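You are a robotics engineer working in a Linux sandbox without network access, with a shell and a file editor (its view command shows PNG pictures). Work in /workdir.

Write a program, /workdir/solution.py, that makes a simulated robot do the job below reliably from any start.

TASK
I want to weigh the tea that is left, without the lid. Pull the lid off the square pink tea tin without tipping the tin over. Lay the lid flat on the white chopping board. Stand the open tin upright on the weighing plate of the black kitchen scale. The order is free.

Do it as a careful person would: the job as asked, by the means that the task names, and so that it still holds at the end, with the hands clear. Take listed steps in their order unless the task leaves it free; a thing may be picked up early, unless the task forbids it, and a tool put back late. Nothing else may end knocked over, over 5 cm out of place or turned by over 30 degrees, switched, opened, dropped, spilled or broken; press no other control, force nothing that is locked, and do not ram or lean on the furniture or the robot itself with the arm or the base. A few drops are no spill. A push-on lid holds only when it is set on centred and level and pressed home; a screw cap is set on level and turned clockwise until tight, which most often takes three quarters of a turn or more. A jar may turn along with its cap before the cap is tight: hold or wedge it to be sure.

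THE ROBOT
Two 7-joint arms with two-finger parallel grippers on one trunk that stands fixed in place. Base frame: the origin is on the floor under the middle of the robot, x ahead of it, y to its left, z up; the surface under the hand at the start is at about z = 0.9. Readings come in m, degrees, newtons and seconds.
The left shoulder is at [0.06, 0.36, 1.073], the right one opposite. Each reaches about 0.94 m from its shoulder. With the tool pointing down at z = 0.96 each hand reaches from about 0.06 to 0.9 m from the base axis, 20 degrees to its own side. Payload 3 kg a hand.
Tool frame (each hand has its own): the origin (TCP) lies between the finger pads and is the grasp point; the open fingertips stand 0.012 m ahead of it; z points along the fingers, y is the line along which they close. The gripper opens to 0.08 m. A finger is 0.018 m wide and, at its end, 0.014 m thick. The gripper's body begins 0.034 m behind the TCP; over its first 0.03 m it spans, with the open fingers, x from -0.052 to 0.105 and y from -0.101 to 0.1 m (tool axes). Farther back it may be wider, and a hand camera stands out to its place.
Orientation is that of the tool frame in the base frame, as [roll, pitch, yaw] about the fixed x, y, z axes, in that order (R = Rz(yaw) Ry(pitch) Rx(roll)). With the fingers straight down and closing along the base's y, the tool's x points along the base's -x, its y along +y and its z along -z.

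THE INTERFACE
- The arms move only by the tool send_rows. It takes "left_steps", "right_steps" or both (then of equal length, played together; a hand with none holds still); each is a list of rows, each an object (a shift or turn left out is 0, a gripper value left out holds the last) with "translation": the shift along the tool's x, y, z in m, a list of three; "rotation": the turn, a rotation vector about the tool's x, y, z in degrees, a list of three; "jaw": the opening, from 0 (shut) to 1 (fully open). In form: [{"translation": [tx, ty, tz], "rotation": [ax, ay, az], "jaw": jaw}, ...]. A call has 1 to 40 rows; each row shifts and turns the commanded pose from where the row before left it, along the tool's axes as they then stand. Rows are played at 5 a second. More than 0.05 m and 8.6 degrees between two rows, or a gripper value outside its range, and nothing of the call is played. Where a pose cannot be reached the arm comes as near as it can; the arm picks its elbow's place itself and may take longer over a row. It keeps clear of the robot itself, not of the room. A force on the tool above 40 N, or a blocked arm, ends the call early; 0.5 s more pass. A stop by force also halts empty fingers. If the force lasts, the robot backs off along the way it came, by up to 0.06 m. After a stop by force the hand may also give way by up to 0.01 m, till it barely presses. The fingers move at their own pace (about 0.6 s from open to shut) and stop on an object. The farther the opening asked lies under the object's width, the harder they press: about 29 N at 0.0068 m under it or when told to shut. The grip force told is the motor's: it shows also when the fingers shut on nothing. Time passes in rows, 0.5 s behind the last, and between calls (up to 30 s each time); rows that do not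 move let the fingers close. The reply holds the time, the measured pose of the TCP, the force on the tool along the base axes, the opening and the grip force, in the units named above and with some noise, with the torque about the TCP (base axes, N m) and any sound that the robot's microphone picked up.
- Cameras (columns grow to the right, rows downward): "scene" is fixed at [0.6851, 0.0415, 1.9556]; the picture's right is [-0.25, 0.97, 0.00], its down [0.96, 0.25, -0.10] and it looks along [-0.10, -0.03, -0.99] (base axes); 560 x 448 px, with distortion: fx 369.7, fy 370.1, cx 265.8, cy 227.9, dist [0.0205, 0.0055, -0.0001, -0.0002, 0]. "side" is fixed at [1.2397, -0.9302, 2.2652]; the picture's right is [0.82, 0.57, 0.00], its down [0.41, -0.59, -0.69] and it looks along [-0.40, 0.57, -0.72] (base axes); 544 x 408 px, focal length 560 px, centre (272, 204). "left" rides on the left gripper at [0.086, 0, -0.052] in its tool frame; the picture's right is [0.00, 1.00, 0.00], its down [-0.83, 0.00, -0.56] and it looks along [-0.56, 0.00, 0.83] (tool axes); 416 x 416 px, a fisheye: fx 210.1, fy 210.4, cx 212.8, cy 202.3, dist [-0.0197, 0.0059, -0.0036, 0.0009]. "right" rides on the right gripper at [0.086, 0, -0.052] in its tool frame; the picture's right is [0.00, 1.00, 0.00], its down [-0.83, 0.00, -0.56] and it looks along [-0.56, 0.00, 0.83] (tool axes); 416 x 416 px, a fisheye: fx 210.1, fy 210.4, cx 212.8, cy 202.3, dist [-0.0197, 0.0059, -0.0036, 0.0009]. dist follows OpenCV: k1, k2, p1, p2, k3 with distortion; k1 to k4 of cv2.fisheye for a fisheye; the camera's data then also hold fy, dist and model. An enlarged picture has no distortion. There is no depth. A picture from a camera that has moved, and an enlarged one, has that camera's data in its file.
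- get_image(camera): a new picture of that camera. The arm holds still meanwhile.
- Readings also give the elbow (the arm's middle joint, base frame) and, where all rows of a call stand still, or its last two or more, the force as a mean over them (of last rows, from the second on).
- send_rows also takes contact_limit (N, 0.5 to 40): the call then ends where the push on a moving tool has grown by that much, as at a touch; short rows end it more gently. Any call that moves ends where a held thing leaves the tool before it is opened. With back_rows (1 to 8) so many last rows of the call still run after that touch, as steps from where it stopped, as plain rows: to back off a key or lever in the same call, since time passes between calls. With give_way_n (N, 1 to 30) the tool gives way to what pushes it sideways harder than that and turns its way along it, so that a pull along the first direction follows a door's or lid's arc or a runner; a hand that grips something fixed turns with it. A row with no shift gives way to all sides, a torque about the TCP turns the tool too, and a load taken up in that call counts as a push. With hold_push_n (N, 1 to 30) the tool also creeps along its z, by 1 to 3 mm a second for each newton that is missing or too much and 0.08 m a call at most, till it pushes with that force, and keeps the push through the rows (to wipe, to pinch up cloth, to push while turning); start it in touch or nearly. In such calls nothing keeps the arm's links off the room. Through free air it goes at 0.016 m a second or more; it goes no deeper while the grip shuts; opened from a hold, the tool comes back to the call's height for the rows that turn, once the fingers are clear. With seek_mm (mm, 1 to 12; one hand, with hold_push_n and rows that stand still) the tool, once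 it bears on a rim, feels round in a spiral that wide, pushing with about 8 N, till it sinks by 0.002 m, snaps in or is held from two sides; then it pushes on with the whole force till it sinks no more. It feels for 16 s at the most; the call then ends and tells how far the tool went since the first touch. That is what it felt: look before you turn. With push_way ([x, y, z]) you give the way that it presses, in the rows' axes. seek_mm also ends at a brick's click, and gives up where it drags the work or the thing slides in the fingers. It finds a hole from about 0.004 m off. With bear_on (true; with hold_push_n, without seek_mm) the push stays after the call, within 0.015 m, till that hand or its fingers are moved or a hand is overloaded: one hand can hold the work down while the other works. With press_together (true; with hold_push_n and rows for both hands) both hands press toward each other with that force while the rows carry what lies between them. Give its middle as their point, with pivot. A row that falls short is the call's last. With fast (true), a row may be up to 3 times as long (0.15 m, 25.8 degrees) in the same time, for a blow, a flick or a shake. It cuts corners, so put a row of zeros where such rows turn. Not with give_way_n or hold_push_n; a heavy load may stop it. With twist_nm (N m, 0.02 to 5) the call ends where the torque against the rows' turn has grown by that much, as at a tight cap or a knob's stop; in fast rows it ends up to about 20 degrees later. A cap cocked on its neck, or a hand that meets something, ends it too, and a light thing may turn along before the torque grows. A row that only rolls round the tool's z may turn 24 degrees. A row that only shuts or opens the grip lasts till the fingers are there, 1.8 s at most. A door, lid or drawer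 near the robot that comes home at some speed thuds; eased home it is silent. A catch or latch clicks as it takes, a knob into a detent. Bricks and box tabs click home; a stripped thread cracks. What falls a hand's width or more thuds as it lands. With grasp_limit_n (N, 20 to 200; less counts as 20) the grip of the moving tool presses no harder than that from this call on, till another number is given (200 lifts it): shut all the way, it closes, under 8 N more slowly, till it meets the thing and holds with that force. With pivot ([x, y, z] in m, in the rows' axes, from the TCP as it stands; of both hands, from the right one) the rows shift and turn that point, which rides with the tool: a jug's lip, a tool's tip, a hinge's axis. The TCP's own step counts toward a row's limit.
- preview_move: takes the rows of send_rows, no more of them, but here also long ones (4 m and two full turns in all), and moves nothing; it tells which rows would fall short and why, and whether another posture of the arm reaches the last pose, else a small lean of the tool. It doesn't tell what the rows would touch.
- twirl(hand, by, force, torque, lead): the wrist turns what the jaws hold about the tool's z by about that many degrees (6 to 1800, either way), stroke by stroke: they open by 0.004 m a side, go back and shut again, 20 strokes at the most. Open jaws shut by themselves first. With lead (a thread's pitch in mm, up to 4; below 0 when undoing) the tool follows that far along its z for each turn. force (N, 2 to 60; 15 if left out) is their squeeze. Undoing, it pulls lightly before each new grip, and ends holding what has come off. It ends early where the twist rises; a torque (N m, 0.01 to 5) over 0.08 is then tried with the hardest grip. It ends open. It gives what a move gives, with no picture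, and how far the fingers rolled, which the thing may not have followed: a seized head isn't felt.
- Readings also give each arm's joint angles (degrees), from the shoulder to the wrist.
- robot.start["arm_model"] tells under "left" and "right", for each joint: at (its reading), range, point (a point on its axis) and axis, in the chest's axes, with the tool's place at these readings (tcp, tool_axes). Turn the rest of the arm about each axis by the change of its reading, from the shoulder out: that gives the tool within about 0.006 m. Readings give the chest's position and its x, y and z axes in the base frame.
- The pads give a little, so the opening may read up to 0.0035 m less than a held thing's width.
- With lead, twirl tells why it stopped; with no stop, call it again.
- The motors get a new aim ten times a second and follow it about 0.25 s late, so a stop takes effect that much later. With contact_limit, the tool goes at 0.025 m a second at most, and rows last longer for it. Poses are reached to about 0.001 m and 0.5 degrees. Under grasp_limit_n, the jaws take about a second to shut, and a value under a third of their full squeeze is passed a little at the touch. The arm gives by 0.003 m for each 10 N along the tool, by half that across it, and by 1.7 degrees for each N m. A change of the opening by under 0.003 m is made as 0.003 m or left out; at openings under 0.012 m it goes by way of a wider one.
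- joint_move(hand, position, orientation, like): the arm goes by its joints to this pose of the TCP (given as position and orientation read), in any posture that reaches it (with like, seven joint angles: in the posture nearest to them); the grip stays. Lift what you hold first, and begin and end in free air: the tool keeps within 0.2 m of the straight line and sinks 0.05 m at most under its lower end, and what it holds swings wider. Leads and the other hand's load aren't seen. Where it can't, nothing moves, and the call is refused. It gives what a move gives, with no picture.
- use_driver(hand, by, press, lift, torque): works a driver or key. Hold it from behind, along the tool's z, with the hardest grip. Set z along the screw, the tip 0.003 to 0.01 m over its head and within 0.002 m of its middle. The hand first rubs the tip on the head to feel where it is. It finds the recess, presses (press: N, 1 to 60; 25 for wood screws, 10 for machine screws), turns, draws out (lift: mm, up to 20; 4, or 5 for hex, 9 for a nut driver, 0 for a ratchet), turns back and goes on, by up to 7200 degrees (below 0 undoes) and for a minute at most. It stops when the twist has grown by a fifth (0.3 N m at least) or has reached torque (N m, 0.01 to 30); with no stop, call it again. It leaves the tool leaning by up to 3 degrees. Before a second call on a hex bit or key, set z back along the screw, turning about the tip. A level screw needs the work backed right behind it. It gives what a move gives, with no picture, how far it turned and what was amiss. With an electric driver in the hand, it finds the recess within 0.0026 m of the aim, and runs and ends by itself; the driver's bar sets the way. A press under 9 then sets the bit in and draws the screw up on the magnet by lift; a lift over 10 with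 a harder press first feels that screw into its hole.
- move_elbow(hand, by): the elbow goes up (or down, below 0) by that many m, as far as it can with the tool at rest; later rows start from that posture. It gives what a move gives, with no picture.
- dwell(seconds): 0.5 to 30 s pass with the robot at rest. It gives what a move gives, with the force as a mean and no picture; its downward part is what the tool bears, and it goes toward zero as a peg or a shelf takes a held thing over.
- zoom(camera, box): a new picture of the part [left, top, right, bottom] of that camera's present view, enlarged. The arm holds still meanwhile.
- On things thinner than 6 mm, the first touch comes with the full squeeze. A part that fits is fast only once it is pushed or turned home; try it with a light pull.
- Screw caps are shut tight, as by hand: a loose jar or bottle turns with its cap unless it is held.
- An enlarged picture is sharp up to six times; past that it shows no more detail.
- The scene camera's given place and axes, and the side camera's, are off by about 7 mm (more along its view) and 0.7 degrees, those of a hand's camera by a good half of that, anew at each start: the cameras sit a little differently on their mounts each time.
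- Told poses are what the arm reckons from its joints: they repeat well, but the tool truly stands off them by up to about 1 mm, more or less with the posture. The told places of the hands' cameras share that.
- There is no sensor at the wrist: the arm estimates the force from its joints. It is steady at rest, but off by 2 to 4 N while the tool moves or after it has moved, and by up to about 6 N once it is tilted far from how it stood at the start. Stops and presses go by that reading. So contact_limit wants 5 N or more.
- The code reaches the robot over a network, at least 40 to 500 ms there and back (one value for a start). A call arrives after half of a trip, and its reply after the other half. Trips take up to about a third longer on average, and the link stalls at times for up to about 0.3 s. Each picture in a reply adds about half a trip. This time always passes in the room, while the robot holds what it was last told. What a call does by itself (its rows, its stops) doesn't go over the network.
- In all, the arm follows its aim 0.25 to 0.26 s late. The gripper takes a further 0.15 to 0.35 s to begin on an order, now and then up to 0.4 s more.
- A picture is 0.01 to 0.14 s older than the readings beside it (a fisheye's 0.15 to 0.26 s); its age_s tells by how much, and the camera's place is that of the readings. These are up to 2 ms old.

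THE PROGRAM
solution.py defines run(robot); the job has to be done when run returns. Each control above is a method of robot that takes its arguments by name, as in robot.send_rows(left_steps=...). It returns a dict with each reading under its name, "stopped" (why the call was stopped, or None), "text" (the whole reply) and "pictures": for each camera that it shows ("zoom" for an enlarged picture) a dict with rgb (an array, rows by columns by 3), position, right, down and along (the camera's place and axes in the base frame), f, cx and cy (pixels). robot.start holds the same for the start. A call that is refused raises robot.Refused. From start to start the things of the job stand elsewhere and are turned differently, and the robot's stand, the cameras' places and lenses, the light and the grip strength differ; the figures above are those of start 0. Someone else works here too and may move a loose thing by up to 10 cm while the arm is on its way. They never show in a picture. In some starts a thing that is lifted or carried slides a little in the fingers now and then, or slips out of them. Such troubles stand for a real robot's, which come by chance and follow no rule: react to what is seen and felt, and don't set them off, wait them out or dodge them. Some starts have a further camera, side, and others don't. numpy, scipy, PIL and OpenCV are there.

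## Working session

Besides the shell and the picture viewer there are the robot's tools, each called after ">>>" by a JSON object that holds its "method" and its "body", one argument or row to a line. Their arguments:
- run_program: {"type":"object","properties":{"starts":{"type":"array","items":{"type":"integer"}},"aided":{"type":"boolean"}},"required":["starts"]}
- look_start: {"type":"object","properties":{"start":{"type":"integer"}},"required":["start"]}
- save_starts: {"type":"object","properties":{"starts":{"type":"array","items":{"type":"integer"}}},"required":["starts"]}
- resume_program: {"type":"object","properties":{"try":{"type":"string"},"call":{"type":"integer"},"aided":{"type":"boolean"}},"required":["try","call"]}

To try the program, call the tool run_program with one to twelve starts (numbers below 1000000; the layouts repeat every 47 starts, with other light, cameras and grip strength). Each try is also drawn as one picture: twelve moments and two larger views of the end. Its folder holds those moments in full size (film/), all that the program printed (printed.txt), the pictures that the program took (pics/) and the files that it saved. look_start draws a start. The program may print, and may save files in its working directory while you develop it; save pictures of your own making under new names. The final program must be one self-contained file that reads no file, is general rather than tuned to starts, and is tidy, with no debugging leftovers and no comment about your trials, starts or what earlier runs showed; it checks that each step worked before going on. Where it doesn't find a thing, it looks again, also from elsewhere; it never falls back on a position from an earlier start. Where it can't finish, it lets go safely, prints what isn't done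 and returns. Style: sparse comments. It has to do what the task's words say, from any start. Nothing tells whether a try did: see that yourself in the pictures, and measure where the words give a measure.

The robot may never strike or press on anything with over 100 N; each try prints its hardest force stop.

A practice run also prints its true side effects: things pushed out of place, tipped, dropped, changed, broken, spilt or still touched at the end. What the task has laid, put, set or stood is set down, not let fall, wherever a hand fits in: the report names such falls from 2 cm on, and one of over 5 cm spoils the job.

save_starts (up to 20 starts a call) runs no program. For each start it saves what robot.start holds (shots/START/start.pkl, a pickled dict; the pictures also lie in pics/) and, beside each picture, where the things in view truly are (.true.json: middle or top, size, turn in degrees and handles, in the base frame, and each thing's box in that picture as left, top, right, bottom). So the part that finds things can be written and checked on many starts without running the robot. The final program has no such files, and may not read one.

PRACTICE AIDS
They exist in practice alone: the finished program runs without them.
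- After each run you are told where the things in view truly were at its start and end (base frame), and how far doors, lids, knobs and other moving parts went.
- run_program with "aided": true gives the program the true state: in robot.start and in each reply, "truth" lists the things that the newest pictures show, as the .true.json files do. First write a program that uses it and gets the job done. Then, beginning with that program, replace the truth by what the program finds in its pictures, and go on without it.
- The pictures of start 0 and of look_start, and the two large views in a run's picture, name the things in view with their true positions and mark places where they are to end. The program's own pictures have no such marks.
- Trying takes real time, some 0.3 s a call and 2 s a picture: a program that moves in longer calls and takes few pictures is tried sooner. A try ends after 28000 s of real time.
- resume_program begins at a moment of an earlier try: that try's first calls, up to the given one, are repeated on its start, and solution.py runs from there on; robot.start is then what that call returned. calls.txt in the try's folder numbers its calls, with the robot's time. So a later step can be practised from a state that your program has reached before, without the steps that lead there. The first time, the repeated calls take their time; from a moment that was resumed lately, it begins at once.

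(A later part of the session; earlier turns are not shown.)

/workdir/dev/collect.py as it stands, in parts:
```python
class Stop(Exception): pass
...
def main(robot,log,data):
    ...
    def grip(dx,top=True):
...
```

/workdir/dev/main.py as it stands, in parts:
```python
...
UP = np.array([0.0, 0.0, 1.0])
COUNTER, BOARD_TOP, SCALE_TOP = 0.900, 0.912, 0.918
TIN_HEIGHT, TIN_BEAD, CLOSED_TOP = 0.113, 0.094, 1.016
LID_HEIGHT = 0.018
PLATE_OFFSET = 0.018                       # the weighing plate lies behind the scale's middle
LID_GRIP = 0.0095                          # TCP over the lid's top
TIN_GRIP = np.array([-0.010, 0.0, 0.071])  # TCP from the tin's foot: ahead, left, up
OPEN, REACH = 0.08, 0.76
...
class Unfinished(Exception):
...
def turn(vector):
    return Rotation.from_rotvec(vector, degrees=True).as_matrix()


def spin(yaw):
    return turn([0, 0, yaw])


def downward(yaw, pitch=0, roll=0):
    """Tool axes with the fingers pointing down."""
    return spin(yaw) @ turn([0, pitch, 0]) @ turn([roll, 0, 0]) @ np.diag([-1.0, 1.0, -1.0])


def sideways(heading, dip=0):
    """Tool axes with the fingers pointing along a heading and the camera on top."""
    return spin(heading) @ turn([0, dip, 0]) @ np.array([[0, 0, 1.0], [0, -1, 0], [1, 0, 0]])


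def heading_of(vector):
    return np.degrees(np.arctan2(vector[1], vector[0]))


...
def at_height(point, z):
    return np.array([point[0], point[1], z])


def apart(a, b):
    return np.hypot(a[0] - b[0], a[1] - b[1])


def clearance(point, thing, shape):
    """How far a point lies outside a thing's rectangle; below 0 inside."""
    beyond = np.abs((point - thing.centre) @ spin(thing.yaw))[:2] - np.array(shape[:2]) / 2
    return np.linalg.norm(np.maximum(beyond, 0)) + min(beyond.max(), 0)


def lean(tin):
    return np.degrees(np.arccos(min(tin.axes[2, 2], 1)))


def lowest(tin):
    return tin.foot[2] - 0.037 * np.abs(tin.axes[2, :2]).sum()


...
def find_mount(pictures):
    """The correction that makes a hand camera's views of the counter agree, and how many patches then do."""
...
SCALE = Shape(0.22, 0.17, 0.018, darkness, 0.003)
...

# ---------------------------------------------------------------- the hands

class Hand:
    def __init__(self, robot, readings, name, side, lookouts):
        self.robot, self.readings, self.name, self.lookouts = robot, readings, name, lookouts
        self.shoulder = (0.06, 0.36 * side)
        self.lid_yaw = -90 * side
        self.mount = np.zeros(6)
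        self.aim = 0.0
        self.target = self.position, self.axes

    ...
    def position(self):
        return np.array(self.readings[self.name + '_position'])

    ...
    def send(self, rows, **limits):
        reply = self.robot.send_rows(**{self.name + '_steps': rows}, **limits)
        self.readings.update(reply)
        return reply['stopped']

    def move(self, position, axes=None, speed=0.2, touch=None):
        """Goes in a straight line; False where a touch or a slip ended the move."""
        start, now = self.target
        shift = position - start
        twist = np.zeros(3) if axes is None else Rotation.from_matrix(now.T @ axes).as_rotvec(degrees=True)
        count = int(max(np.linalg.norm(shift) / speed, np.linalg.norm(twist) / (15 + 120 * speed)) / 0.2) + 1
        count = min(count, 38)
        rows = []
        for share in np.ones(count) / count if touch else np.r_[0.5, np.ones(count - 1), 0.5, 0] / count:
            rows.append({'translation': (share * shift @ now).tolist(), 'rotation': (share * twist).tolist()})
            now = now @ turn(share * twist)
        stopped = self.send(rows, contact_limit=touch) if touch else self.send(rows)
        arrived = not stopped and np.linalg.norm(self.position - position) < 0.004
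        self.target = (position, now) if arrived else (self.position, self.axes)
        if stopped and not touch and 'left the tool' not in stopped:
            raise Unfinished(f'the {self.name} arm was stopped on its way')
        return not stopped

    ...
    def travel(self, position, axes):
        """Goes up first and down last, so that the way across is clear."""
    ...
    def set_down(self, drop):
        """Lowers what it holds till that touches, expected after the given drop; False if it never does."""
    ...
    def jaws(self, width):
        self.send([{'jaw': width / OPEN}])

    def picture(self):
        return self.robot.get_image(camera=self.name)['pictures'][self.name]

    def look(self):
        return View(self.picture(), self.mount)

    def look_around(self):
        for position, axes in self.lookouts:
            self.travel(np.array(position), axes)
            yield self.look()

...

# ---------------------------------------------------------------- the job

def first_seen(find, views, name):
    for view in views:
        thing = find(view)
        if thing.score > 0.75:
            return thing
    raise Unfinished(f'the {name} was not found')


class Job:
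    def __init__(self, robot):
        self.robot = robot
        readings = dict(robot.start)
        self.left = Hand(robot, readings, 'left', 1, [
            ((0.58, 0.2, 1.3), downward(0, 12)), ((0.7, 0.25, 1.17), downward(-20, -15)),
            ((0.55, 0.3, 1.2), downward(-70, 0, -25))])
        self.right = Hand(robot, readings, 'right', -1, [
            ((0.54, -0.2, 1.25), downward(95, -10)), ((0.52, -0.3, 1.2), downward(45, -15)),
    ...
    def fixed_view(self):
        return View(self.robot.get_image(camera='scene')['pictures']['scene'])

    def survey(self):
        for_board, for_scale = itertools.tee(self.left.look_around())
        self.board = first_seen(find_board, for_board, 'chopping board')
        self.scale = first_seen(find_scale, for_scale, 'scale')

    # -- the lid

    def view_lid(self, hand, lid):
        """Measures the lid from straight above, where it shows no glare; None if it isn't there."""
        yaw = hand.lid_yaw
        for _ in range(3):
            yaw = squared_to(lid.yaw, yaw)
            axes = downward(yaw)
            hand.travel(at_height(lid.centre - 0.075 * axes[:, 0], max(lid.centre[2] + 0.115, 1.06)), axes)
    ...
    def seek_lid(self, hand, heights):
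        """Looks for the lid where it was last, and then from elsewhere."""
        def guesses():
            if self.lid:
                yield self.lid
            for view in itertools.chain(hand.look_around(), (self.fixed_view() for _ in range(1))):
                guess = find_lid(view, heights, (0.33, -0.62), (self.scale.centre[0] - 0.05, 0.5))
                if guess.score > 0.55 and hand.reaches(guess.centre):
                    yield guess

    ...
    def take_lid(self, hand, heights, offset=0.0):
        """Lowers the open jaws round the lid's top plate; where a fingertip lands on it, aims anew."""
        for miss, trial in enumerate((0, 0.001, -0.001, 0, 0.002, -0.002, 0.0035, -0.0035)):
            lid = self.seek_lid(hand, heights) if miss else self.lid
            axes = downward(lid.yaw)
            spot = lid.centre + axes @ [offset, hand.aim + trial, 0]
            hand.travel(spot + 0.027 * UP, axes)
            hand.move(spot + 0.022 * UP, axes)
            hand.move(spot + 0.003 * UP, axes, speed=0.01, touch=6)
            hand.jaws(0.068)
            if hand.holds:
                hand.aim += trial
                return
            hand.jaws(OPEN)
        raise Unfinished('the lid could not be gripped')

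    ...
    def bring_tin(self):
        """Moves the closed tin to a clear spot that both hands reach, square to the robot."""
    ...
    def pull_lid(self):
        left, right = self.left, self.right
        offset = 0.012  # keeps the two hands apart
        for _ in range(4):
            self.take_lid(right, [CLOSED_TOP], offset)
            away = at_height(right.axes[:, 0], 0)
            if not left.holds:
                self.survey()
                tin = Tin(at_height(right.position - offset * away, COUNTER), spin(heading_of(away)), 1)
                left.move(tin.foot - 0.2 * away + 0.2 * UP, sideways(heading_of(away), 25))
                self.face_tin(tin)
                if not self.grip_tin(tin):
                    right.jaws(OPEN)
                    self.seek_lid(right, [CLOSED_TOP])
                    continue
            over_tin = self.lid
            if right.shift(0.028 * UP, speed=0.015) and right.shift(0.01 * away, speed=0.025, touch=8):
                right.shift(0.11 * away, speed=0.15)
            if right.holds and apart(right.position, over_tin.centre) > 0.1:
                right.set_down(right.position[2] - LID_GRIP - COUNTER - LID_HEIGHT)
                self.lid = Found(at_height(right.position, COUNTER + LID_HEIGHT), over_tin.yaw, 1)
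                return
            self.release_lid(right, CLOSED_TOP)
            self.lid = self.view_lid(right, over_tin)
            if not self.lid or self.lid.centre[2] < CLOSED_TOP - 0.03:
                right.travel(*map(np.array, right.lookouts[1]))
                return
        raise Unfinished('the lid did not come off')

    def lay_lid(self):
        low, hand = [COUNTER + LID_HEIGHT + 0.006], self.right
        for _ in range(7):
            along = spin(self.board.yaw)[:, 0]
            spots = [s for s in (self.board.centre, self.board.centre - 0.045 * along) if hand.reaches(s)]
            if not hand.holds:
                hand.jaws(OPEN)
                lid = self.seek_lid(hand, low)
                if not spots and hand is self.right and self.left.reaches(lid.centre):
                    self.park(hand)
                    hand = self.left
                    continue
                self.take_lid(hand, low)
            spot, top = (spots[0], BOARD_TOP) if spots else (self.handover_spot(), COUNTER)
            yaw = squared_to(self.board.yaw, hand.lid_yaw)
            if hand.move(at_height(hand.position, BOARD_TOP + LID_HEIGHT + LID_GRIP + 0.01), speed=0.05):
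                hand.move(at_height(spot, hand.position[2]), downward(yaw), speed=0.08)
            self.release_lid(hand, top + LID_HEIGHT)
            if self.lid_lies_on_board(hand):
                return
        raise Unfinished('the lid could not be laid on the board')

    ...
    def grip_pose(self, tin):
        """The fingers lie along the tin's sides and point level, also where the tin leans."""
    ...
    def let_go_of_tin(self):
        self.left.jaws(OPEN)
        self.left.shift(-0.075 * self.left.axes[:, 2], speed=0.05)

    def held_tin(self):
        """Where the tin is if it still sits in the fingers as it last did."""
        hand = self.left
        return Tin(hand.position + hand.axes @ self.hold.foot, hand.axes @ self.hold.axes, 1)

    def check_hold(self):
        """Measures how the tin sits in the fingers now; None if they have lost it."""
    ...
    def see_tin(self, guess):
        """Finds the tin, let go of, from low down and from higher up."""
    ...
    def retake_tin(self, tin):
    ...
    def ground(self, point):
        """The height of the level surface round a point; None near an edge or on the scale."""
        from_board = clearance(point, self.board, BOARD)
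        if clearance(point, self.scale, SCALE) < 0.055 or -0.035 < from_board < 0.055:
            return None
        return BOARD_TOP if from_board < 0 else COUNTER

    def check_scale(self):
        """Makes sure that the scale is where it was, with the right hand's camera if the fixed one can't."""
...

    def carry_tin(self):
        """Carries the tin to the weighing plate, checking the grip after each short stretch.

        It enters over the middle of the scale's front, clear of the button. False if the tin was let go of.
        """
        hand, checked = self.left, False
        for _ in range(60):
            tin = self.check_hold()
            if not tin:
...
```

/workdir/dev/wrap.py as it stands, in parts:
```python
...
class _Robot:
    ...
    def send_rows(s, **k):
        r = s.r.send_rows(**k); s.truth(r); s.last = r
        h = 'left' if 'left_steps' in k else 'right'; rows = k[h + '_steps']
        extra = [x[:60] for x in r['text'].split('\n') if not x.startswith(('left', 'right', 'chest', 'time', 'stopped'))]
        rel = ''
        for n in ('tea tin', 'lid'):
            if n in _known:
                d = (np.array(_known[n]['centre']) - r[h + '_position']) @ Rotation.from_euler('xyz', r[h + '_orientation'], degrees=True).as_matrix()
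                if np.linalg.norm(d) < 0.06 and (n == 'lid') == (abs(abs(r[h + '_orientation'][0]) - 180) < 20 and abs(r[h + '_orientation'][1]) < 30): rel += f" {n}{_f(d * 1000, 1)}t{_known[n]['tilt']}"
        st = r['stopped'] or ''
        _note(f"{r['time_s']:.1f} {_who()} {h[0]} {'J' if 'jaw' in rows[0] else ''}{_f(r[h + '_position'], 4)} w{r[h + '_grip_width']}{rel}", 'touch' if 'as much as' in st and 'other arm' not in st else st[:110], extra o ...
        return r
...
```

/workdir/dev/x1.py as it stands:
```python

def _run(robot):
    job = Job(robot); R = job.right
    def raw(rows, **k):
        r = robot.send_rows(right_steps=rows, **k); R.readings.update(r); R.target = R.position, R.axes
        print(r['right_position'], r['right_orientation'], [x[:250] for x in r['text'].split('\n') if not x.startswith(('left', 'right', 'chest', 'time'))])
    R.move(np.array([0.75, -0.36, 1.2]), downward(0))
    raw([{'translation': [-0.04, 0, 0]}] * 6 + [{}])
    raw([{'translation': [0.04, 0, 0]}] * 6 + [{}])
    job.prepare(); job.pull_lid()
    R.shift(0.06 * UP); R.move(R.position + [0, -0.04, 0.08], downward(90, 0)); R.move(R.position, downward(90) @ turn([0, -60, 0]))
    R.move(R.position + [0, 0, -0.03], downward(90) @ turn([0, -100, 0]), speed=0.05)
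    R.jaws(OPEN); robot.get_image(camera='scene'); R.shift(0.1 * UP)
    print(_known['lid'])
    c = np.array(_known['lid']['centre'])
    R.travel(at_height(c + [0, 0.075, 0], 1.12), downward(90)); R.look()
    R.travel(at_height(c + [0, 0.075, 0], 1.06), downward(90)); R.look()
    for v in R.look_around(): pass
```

View /workdir/runs/013_start3/film.png

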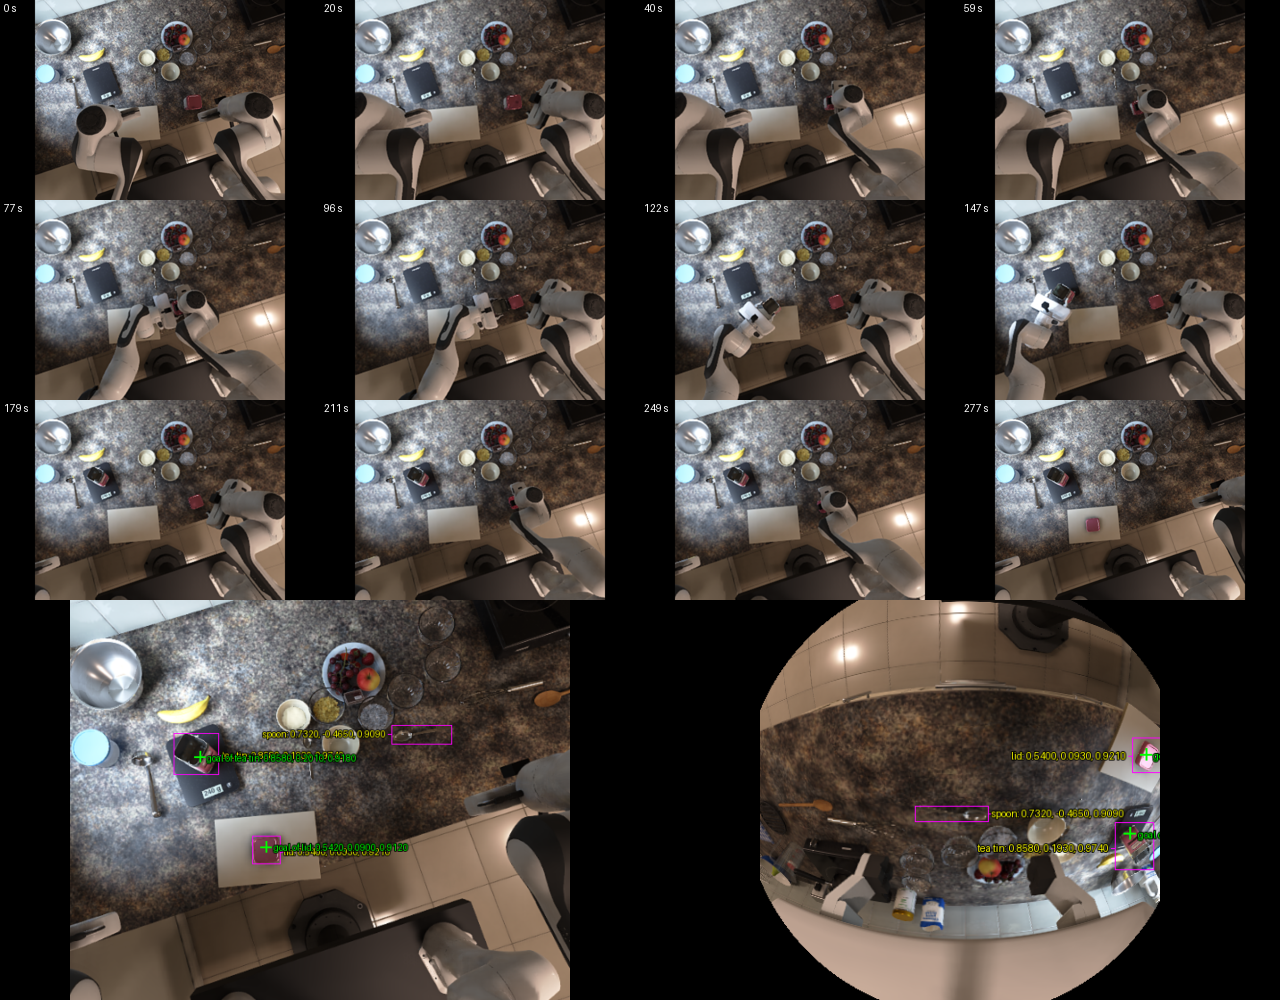

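```bash
cd /workdir; cp dev/main.py dev/main_013.py; python3 - <<'E'
s=open('dev/main.py').read()
def rep(a,b):
    global s
    assert s.count(a)==1,(s.count(a),a)
    s=s.replace(a,b)
rep('''        self.readings.update(reply)
        return reply['stopped']
''','''        self.readings.update(reply)
        if reply['stopped']:
            self.target = self.position, self.axes
        return reply['stopped']
''')
rep('''        arrived = not stopped and np.linalg.norm(self.position - position) < 0.004
        self.target = (position, now) if arrived else (self.position, self.axes)
''','''        # The commanded pose isn't told: the readings scatter round it, and reckoning alone drifts off it.
        trust = 1 if stopped or np.linalg.norm(self.position - position) > 0.004 else 0.5
        off = Rotation.from_matrix(now.T @ self.axes).as_rotvec(degrees=True)
        self.target = position + trust * (self.position - position), now @ turn(trust * off)
''')
rep('''        for miss, trial in enumerate((0, 0.001, -0.001, 0, 0.002, -0.002, 0.0035, -0.0035)):
            lid = self.seek_lid(hand, heights) if miss else self.lid
            axes = downward(lid.yaw)
            spot = lid.centre + axes @ [offset, hand.aim + trial, 0]
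            hand.travel(spot + 0.027 * UP, axes)
            hand.move(spot + 0.022 * UP, axes)
            hand.move(spot + 0.003 * UP, axes, speed=0.01, touch=6)
            hand.jaws(0.068)
            if hand.holds:
                hand.aim += trial
                return
            hand.jaws(OPEN)
        raise''','''        misses = []
        for attempt in range(10):
            lid = self.seek_lid(hand, heights) if attempt else self.lid
            top = resting_top(lid)
            axes = downward(lid.yaw)
            spot = at_height(lid.centre, top) + axes @ [offset, next_aim(misses), 0]
            hand.travel(spot + 0.027 * UP, axes)
            hand.move(spot + 0.022 * UP, axes)
            touched = not hand.move(spot + 0.003 * UP, axes, speed=0.01, touch=6)
            if touched:
                misses.append((hand.position - lid.centre) @ axes[:, 1])
            if touched and (hand.position[2] < top + LID_GRIP + 0.0015 or attempt % 3 == 2):
                hand.jaws(0.068)
                if hand.holds:
                    return
                hand.jaws(OPEN)
        raise''')
rep('''        self.aim = 0.0
''','')
rep('''def first_seen(''','''def resting_top(lid):
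    """The height of the lid's top: exactly, where it is seen to rest on the tin, the counter or the board."""
    tops = np.array([CLOSED_TOP, COUNTER + LID_HEIGHT, BOARD_TOP + LID_HEIGHT])
    nearest = tops[np.abs(tops - lid.centre[2]).argmin()]
    return nearest if abs(nearest - lid.centre[2]) < 0.003 else lid.centre[2]


def next_aim(misses):
    """The likeliest sideways offset at which the jaws pass over the lid, given those at which they didn't."""
    aims = np.linspace(-0.004, 0.004, 33)
    odds = np.exp(-(aims / 0.0018) ** 2)
    for miss in misses:
        odds *= 1 - 0.9 * np.exp(-((aims - miss) / 0.0012) ** 2)
    return aims[odds.argmax()]


def first_seen(''')
open('dev/main.py','w').write(s)
E
cat dev/main.py dev/wrap.py dev/x1.py > solution.py
```

```text
(no output)
```

>>> {"method": "run_program", "body": {
  "starts": [49],
  "aided": true
}}

```text
start 49: the program ran to its end; ended at 119 s after 71 calls; force stops 1, the hardest at 40 N; side effects: tea tin/cap on the floor; tea tin is still touched; picture: runs/014_start49/film.png
truly, at the start (base frame, m): tea tin middle [0.489, -0.397, 0.956], turned -89.0 degrees; lid middle [0.489, -0.397, 1.007], turned -89.0 degrees; chopping board top [0.481, 0.091, 0.912], turned 101.0 degrees; kitchen scale pan top [0.808, 0.201, 0.918], turned -86.0 degrees; chopping board middle [0.481, 0.091, 0.906], turned 101.0 degrees; spoon middle [0.682, -0.465, 0.909], turned 85.0 degrees; kitchen scale tare button middle [0.708, 0.139, 0.919], slid to -0.0 (shut 0.0, open 0.002); glass sugar bowl middle [0.77, -0.338, 0.926], turned -90.0 degrees; deep china bowl middle [0.718, -0.212, 0.926], turned -90.0 degrees; teaspoon middle [0.718, -0.115, 0.907], turned -10.0 degrees; fluted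 glass bowl middle [0.809, -0.443, 0.928], turned -90.0 degrees
truly, at the end (base frame, m): tea tin middle [0.488, -0.192, 0.956], turned -90.0 degrees; lid middle [-0.702, -0.303, 0.009], turned -147.0 degrees; chopping board top [0.481, 0.091, 0.912], turned 101.0 degrees; kitchen scale pan top [0.808, 0.201, 0.918], turned -86.0 degrees; deep china bowl middle [0.718, -0.212, 0.926], turned -90.0 degrees; teaspoon middle [0.718, -0.115, 0.907], turned -10.0 degrees; chopping board middle [0.481, 0.091, 0.906], turned 101.0 degrees; spoon middle [0.682, -0.465, 0.909], turned 85.0 degrees; glass sugar bowl middle [0.77, -0.338, 0.926], turned -90.0 degrees; top counter drawer middle [0.632, -0.4, 0.771], slid to 0.0 (shut 0.0, open 0.475); fluted glass bowl middle [0.809, -0.443, 0.928], turned -90.0 degrees; smoked glass bowl middle [0.839, -0.208, 0.926], turned -90.0 degrees; saffron box lid middle [0.847, -0.299, 0.93], turned -92.0 degrees; saffron box middle [0.846, -0.298, 0.925], turned -92.0 degrees; cream china bowl middle [0.845, -0.106, 0.919], turned -90.0 degrees; apple middle [0.88, -0.352, 0.944], turned -90.0 degrees
truly, parts that move: kitchen scale tare button slides from 0 (shut) to 2 (open) mm: -0 at the start, -0 to -0 on the way, -0 at the end; top counter drawer slides from 0 (shut) to 475 (open) mm: 0 at the start, 0 to 0 on the way, 0 at the end; second counter drawer slides from 0 (shut) to 475 (open) mm: 0 at the start, 0 to 0 on the way, 0 at the end
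[0.7854, -0.3601, 1.1988] [180.0, 0.0, 180.0] []
[0.5448, -0.3599, 1.1999] [180.0, 0.1, 180.0] []
{'name': 'lid', 'centre': [-0.698, -0.285, 0.031], 'size': [0.082, 0.082, 0.018], 'yaw': -140.0, 'tilt': 147, 'foot_top_z': [-0.002, 0.063]}
```

```bash
cd /workdir; tail -22 runs/014_start49/log.txt | cut -c1-220
```

```text
73.3 pull_lid l [0.4884, 0.0088, 1.0997] w0.0801  ['stops so far: 1, the hardest at 40 N']
76.2 pull_lid/face_tin l [0.4878, -0.1021, 0.9713] w0.0801  ['stops so far: 1, the hardest at 40 N']
80.0 pull_lid/grip_tin l [0.4874, -0.1816, 0.9708] w0.0801 tea tin[-14.8, -0.6, 10.4]t0  ['stops so far: 1, the hardest at 40 N']
81.7 pull_lid/grip_tin l J[0.4875, -0.1816, 0.9713] w0.0734 tea tin[-15.3, -0.5, 10.4]t0  ['stops so far: 1, the hardest at 40 N']
84.8 pull_lid r [0.4879, -0.2037, 1.0533] w0.0767 lid[-11.7, -0.0, 18.3]t0  ['heard: pop', 'stops so far: 1, the hardest at 40 N']
85.8 pull_lid r [0.4878, -0.2134, 1.053] w0.0767 lid[-11.4, -0.1, 18.0]t0  ['stops so far: 1, the hardest at 40 N']
87.6 pull_lid r [0.4868, -0.3238, 1.0533] w0.0767 lid[-11.8, -0.1, 18.3]t0  ['stops so far: 1, the hardest at 40 N']
89.5 pull_lid r [0.4869, -0.3235, 0.9438] w0.0767 lid[-11.5, -0.0, 18.8]t0  ['stops so far: 1, the hardest at 40 N']
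92.4 pull_lid r [0.4864, -0.3236, 0.9273] w0.0767 lid[-11.6, -0.6, 18.3]t0 touch ['stops so far: 1, the hardest at 40 N']
93.9  r [0.4862, -0.3235, 0.9871] w0.0767 lid[-11.5, 0.2, 18.1]t0  ['stops so far: 1, the hardest at 40 N']
95.5  r [0.4862, -0.3639, 1.067] w0.0767 lid[-10.9, 0.2, 18.0]t0  ['stops so far: 1, the hardest at 40 N']
98.2  r [0.4864, -0.3635, 1.0668] w0.0767  ['stops so far: 1, the hardest at 40 N']
101.2  r [0.4869, -0.3639, 1.0373] w0.0767  ['stops so far: 1, the hardest at 40 N']
102.7  r J[0.4868, -0.3638, 1.0374] w0.0801  ['stops so far: 1, the hardest at 40 N']
104.5  r [0.4862, -0.3631, 1.1374] w0.0801  ['heard: thud', 'stops so far: 1, the hardest at 40 N']
107.0  r [0.1931, -0.3264, 1.1327] w0.0801  ['stops so far: 1, the hardest at 40 N']
107.8  r [0.1932, -0.3262, 1.1326] w0.0801  ['stops so far: 1, the hardest at 40 N']
108.9  r [0.1932, -0.3262, 1.1326] w0.0801  ['stops so far: 1, the hardest at 40 N']
109.7  r [0.1932, -0.3262, 1.1326] w0.0801  ['stops so far: 1, the hardest at 40 N']
112.9  r [0.5403, -0.2006, 1.2511] w0.0801  ['stops so far: 1, the hardest at 40 N']
115.5  r [0.5187, -0.3002, 1.2008] w0.0801  ['stops so far: 1, the hardest at 40 N']
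118.4  r [0.5796, -0.3301, 1.1708] w0.0801  ['stops so far: 1, the hardest at 40 N']
```

View /workdir/runs/014_start49/film.png

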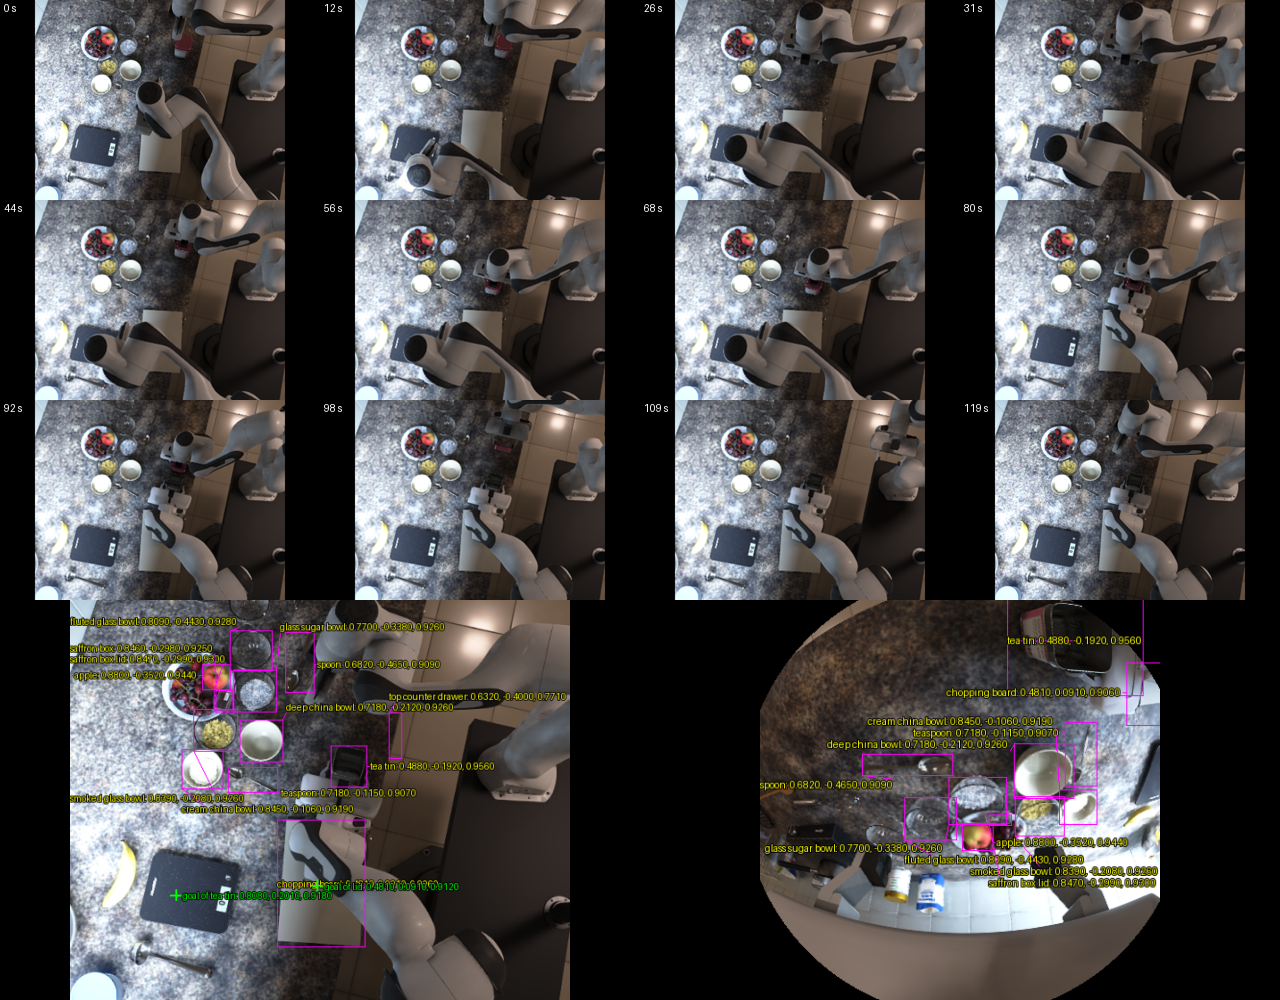

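```bash
cd /workdir; head -12 runs/014_start49/log.txt | cut -c1-320; grep -E "take_lid" runs/014_start49/log.txt | cut -c1-120
```

```text
2.2  r [0.7494, -0.3598, 1.1993] w0.0801  
3.4  r [0.7854, -0.3601, 1.1988] w0.0801  
5.9  r [0.5448, -0.3599, 1.1999] w0.0801  
9.0 prepare l [0.5502, 0.3002, 1.2002] w0.0801  
11.8 prepare l [0.7002, 0.2499, 1.1704] w0.0801  
14.1 prepare l [0.58, 0.1993, 1.3001] w0.0801  
    find_mount #2 [4.42, -3.61, 5.8, -0.39, 0.18, -0.16] 796
18.7 prepare/survey l [0.5801, 0.1995, 1.3] w0.0801  
    find_board #3 [0.4847, 0.0927, 0.912] yaw102.0 s0.97 err[3.7, 1.7, 0.0]
    find_scale #3 [0.788, 0.196, 0.918] yaw4.0 s0.95 err[-2.0, -4.0, 0.0]
20.7 prepare r [0.5807, -0.3294, 1.1696] w0.0801  
23.6 prepare r [0.52, -0.3002, 1.1999] w0.0801  
38.7 prepare/bring_tin/take_lid r [0.4877, -0.3963, 1.0997] w0.0801  
40.2 prepare/bring_tin/take_lid r [0.4884, -0.3958, 1.0431] w0.0801 lid[1.2, -0.5, 36.1]t0  
41.4 prepare/bring_tin/take_lid r [0.4883, -0.3958, 1.0382] w0.0801 lid[1.2, -0.6, 31.2]t0  
44.2 prepare/bring_tin/take_lid r [0.4881, -0.3961, 1.0249] w0.0801 lid[0.9, -0.7, 17.9]t0 touch 
45.3 prepare/bring_tin/take_lid r J[0.4882, -0.3961, 1.0254] w0.0767 lid[1.0, 0.2, 18.4]t0 stopped in row 1 (right hand)
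61.4 pull_lid/take_lid r [0.4879, -0.2029, 1.0998] w0.0801  ['stops so far: 1, the hardest at 40 N']
62.9 pull_lid/take_lid r [0.488, -0.203, 1.0429] w0.0801 lid[-11.0, 0.1, 35.9]t0  ['stops so far: 1, the hardest at 40 N
64.1 pull_lid/take_lid r [0.4873, -0.2033, 1.0377] w0.0801 lid[-11.3, -0.6, 30.7]t0  ['stops so far: 1, the hardest at 4
66.6 pull_lid/take_lid r [0.4876, -0.2034, 1.0254] w0.0801 lid[-11.4, -0.3, 18.4]t0 touch ['stops so far: 1, the hardest
67.9 pull_lid/take_lid r J[0.4874, -0.2034, 1.0255] w0.0767 lid[-11.4, 0.4, 18.5]t0  ['stops so far: 1, the hardest at 4
```

```bash
cd /workdir; python3 - <<'E'
s=open('dev/main.py').read()
def rep(a,b):
    global s
    assert s.count(a)==1,(s.count(a),a)
    s=s.replace(a,b)
def between(a,b,new):
    global s
    i=s.index(a); j=s.index(b,i) if b else len(s)
    s=s[:i]+new+s[j:]
between('    def look_around(self):','# ---------------------------------------------------------------- the job','''    def go_to_lookout(self, index, shift=0.0):
        position, axes = self.lookouts[index]
        self.travel(np.add(position, shift), axes)

    def look_around(self):
        for index in range(len(self.lookouts)):
            self.go_to_lookout(index)
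            yield self.look()

    def calibrate(self):
        pictures = [self.robot.start['pictures'][self.name]]
        for shift in (0.0, (0.04, -0.05, -0.02)):
            for index in reversed(range(len(self.lookouts))):
                self.go_to_lookout(index, shift)
                pictures.append(self.picture())
            self.mount, agreed = find_mount(pictures)
            if agreed > 100:
                return
        raise Unfinished(f'the {self.name} camera could not be calibrated')

    def park(self):
        if abs(self.axes[2, 2]) < 0.7:
            self.move(*SIDE_GATE)
        self.travel(np.array([0.5, 1.2 * self.shoulder[1], 1.25]), downward(0))

    def withdraw(self):
        """Sets down whatever it still holds, lets go and gets out of the way."""
        if self.holds:
            self.move(at_height(self.position, COUNTER + 0.02), speed=0.02, touch=6)
        if self.width < OPEN - 0.001:
            self.jaws(OPEN)
        if self.position[2] < 1.1:
            self.shift(-0.075 * self.axes[:, 2], speed=0.05)
        self.park()


''')
rep('''# ---------------------------------------------------------------- the hands

''','''# ---------------------------------------------------------------- the hands

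SIDE_GATE = np.array([0.55, 0.45, 1.2]), sideways(-40, 30)  # where the left hand turns between level and down


''')
between('def first_seen(','class Job:','''def first_seen(find, views, last, name):
    """Looks until a thing shows; one that stays hidden counts as still where it last showed."""
    for view in views:
        thing = find(view)
        if thing.score > 0.75:
            return thing
        if last and thing.score > 0.55 and apart(thing.centre, last.centre) < 0.015:
            return last
    if not last:
        raise Unfinished(f'the {name} was not found')
    return last


''')
between('    def survey(self):','    # -- the lid','''    def views(self, hand):
        yield from hand.look_around()
        yield self.fixed_view()

    def survey(self):
        for_board, for_scale = itertools.tee(self.views(self.left))
        self.board = first_seen(find_board, for_board, self.board, 'chopping board')
        self.scale = first_seen(find_scale, for_scale, self.scale, 'scale')

''')
rep("itertools.chain(hand.look_around(), (self.fixed_view() for _ in range(1)))","self.views(hand)")
rep("right.travel(*map(np.array, right.lookouts[1]))","right.go_to_lookout(1)")
rep('''                    self.park(hand)
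                    hand = self.left''','''                    hand.park()
                    hand = self.left''')
rep('''                break
        self.park(hand)
''','''                break
        hand.park()
''')
between('    def carry_tin(self):',None,'''    def next_stop(self, tin, slid):
        """Where the tin's foot goes next, and whether that is on the way in over the scale's front."""
        entry = self.plate - ENTRY * spin(self.scale.yaw)[:, 0]
        past, beside, _ = (tin.foot - entry) @ spin(self.scale.yaw)
        if slid and clearance(tin.foot, self.scale, SCALE) > 0.055:
            return self.board.centre, False
        if past > -0.015 and abs(beside) < 0.015 + 0.3 * max(past, 0):
            return self.plate, True
        return entry, False

    def carry_tin(self):
        """Carries the tin low, checking the grip after each short stretch; False if it needs a new grip.

        It enters over the middle of the scale's front, clear of the button.
        """
        hand, checked = self.left, False
        for _ in range(60):
            tin = self.check_hold()
            if not tin:
                return False
            slid = np.linalg.norm(hand.position - self.grip_pose(tin)[0]) > 0.008 or lean(tin) > 6
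            if slid and self.ground(tin.foot):
                hand.set_down(lowest(tin) - self.ground(tin.foot))
                return False
            goal, entering = self.next_stop(tin, slid)
            if entering and not checked:
                self.check_scale()
                checked = True
                continue
            rest = apart(tin.foot, goal)
            if entering and rest < 0.008:
                hand.set_down(lowest(tin) - SCALE_TOP)
                return True
            rise = (SCALE_TOP if clearance(tin.foot, self.scale, SCALE) < 0.1 else BOARD_TOP) + 0.009 - lowest(tin)
            if rise > 0.004:
                hand.shift(rise * UP, speed=0.04)
                continue
            stretch = min(rest, 0.03 if entering else 0.04)
            foot = tin.foot + at_height(goal - tin.foot, 0) * stretch / max(rest, 1e-6) + rise * UP
            heading = np.interp(apart(foot, self.plate), (0, ENTRY, 0.5), (-40, -50, -90))
            now = heading_of(hand.axes[:, 2])
            axes = sideways(np.clip(heading, now - 8, now + 8))
            hand.move(foot - axes @ self.hold.foot, axes, speed=0.05)
        raise Unfinished('the tin did not get to the scale')

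    def stand_tin(self):
        hand = self.left
        for _ in range(10):
            arrived = self.carry_tin()
            guess = self.held_tin()
            self.let_go_of_tin()
            tin = self.see_tin(guess._replace(axes=spin(heading_of(hand.axes[:, 2]))))
            if arrived:
                back = hand.position, hand.axes
                hand.park()
                self.survey()
                hand.park()
                if lean(tin) < 6 and apart(tin.foot, self.plate) < 0.025:
                    return
                hand.move(*SIDE_GATE)
                hand.move(*back)
            self.retake_tin(tin)
        raise Unfinished('the tin did not come to stand there')

    def open_tin(self):
        self.left.calibrate()
        self.survey()
        self.right.calibrate()
        self.bring_tin()
        self.pull_lid()


def run(robot):
    job = Job(robot)

    def attempt(step, what):
        try:
            step()
        except (Unfinished, robot.Refused) as trouble:
            print(f'Not done: {what}; {trouble}.')
            return False
        return True

    done = attempt(job.open_tin, 'pulling the lid off, and so laying it on the board and weighing the tin')
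    if done:
        done = attempt(job.stand_tin, 'standing the tin on the weighing plate')
        done &= attempt(job.left.withdraw, 'taking the left hand away')
        done &= attempt(job.lay_lid, 'laying the lid on the board')
    for hand in (job.right, job.left):
        done &= attempt(hand.withdraw, f'taking the {hand.name} hand away')
    if done:
        print('Done: the open tin stands on the scale and the lid lies on the board.')
''')
rep('''LID_GRIP = 0.0095 ''','''ENTRY = 0.19                               # from just before the scale to the plate's middle
LID_GRIP = 0.0095 ''')
rep('''            touched = not hand.move(spot + 0.003 * UP, axes, speed=0.01, touch=6)''','''            touched = not hand.move(spot - 0.003 * UP, axes, speed=0.01, touch=6)''')
rep('''            if touched and (hand.position[2] < top + LID_GRIP + 0.0015 or attempt % 3 == 2):''','''            on_top = top in RESTING_TOPS and hand.position[2] > top + LID_GRIP + 0.0015
            if touched and (not on_top or attempt % 3 == 2):''')
rep('''    tops = np.array([CLOSED_TOP, COUNTER + LID_HEIGHT, BOARD_TOP + LID_HEIGHT])
    nearest = tops[np.abs(tops - lid.centre[2]).argmin()]
''','''    nearest = min(RESTING_TOPS, key=lambda top: abs(top - lid.centre[2]))
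''')
rep('''LID_HEIGHT = 0.018
''','''LID_HEIGHT = 0.018
RESTING_TOPS = CLOSED_TOP, COUNTER + LID_HEIGHT, BOARD_TOP + LID_HEIGHT
''')
rep('''        self.travel(np.array([0.5, 1.2 * self.shoulder[1], 1.25]), downward(0))
''','''        rest = np.array([0.5, 1.2 * self.shoulder[1], 1.25])
        if np.linalg.norm(self.position - rest) > 0.01:
            self.travel(rest, downward(0))
''')
open('dev/main.py','w').write(s)
w=open('dev/wrap.py').read()
w=w.replace("'chest', 'time', 'stopped'))]","'chest', 'time', 'stopped', 'stops so'))]")
open('dev/wrap.py','w').write(w)
E
cat dev/main.py dev/wrap.py > solution.py; python3 -m pyflakes dev/main.py 2>/dev/null
cat > dev/rep.py <<'E'
import sys,glob,re
for d in sorted(glob.glob(f'/workdir/runs/{sys.argv[1]}_start*'),key=lambda d:int(d.split('start')[1])):
    L=open(d+'/log.txt').read().split('\n')
    g=lambda p:[l for l in L if re.search(p,l)]
    tl=g(r'take_lid [rl] \[.*touch'); 
    offs=[(re.search(r'lid\[(.*?)\]',l).group(1).split(', ')[1:] if 'lid[' in l else '?') for l in tl]
    sc=lambda n:[re.search(r' s(\S+)',l).group(1) for l in g(n)]
    print(d.split('/')[-1],open(d+'/printed.txt').read().strip()[:150 if 'Done:' not in open(d+'/printed.txt').read() else 4],'| touches',' '.join('/'.join(o) for o in offs),'| grips',len(g(r'take_lid [rl] J.*w0.07[67]')),'lidslips',len(g('left the tool')),'regrips',len(g('retake_tin/grip_tin l J')),'\n   board',*sc('find_board'),'scale',*sc('find_scale'),'mount',*[l.split()[-1] for l in g('find_mount')],'minfit',min(sc('fit_tin') or ['-']), 'stops',[l[:60] for l in g('stopped') if 'left the tool' not in l])
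E
```

```text
(no output)
```

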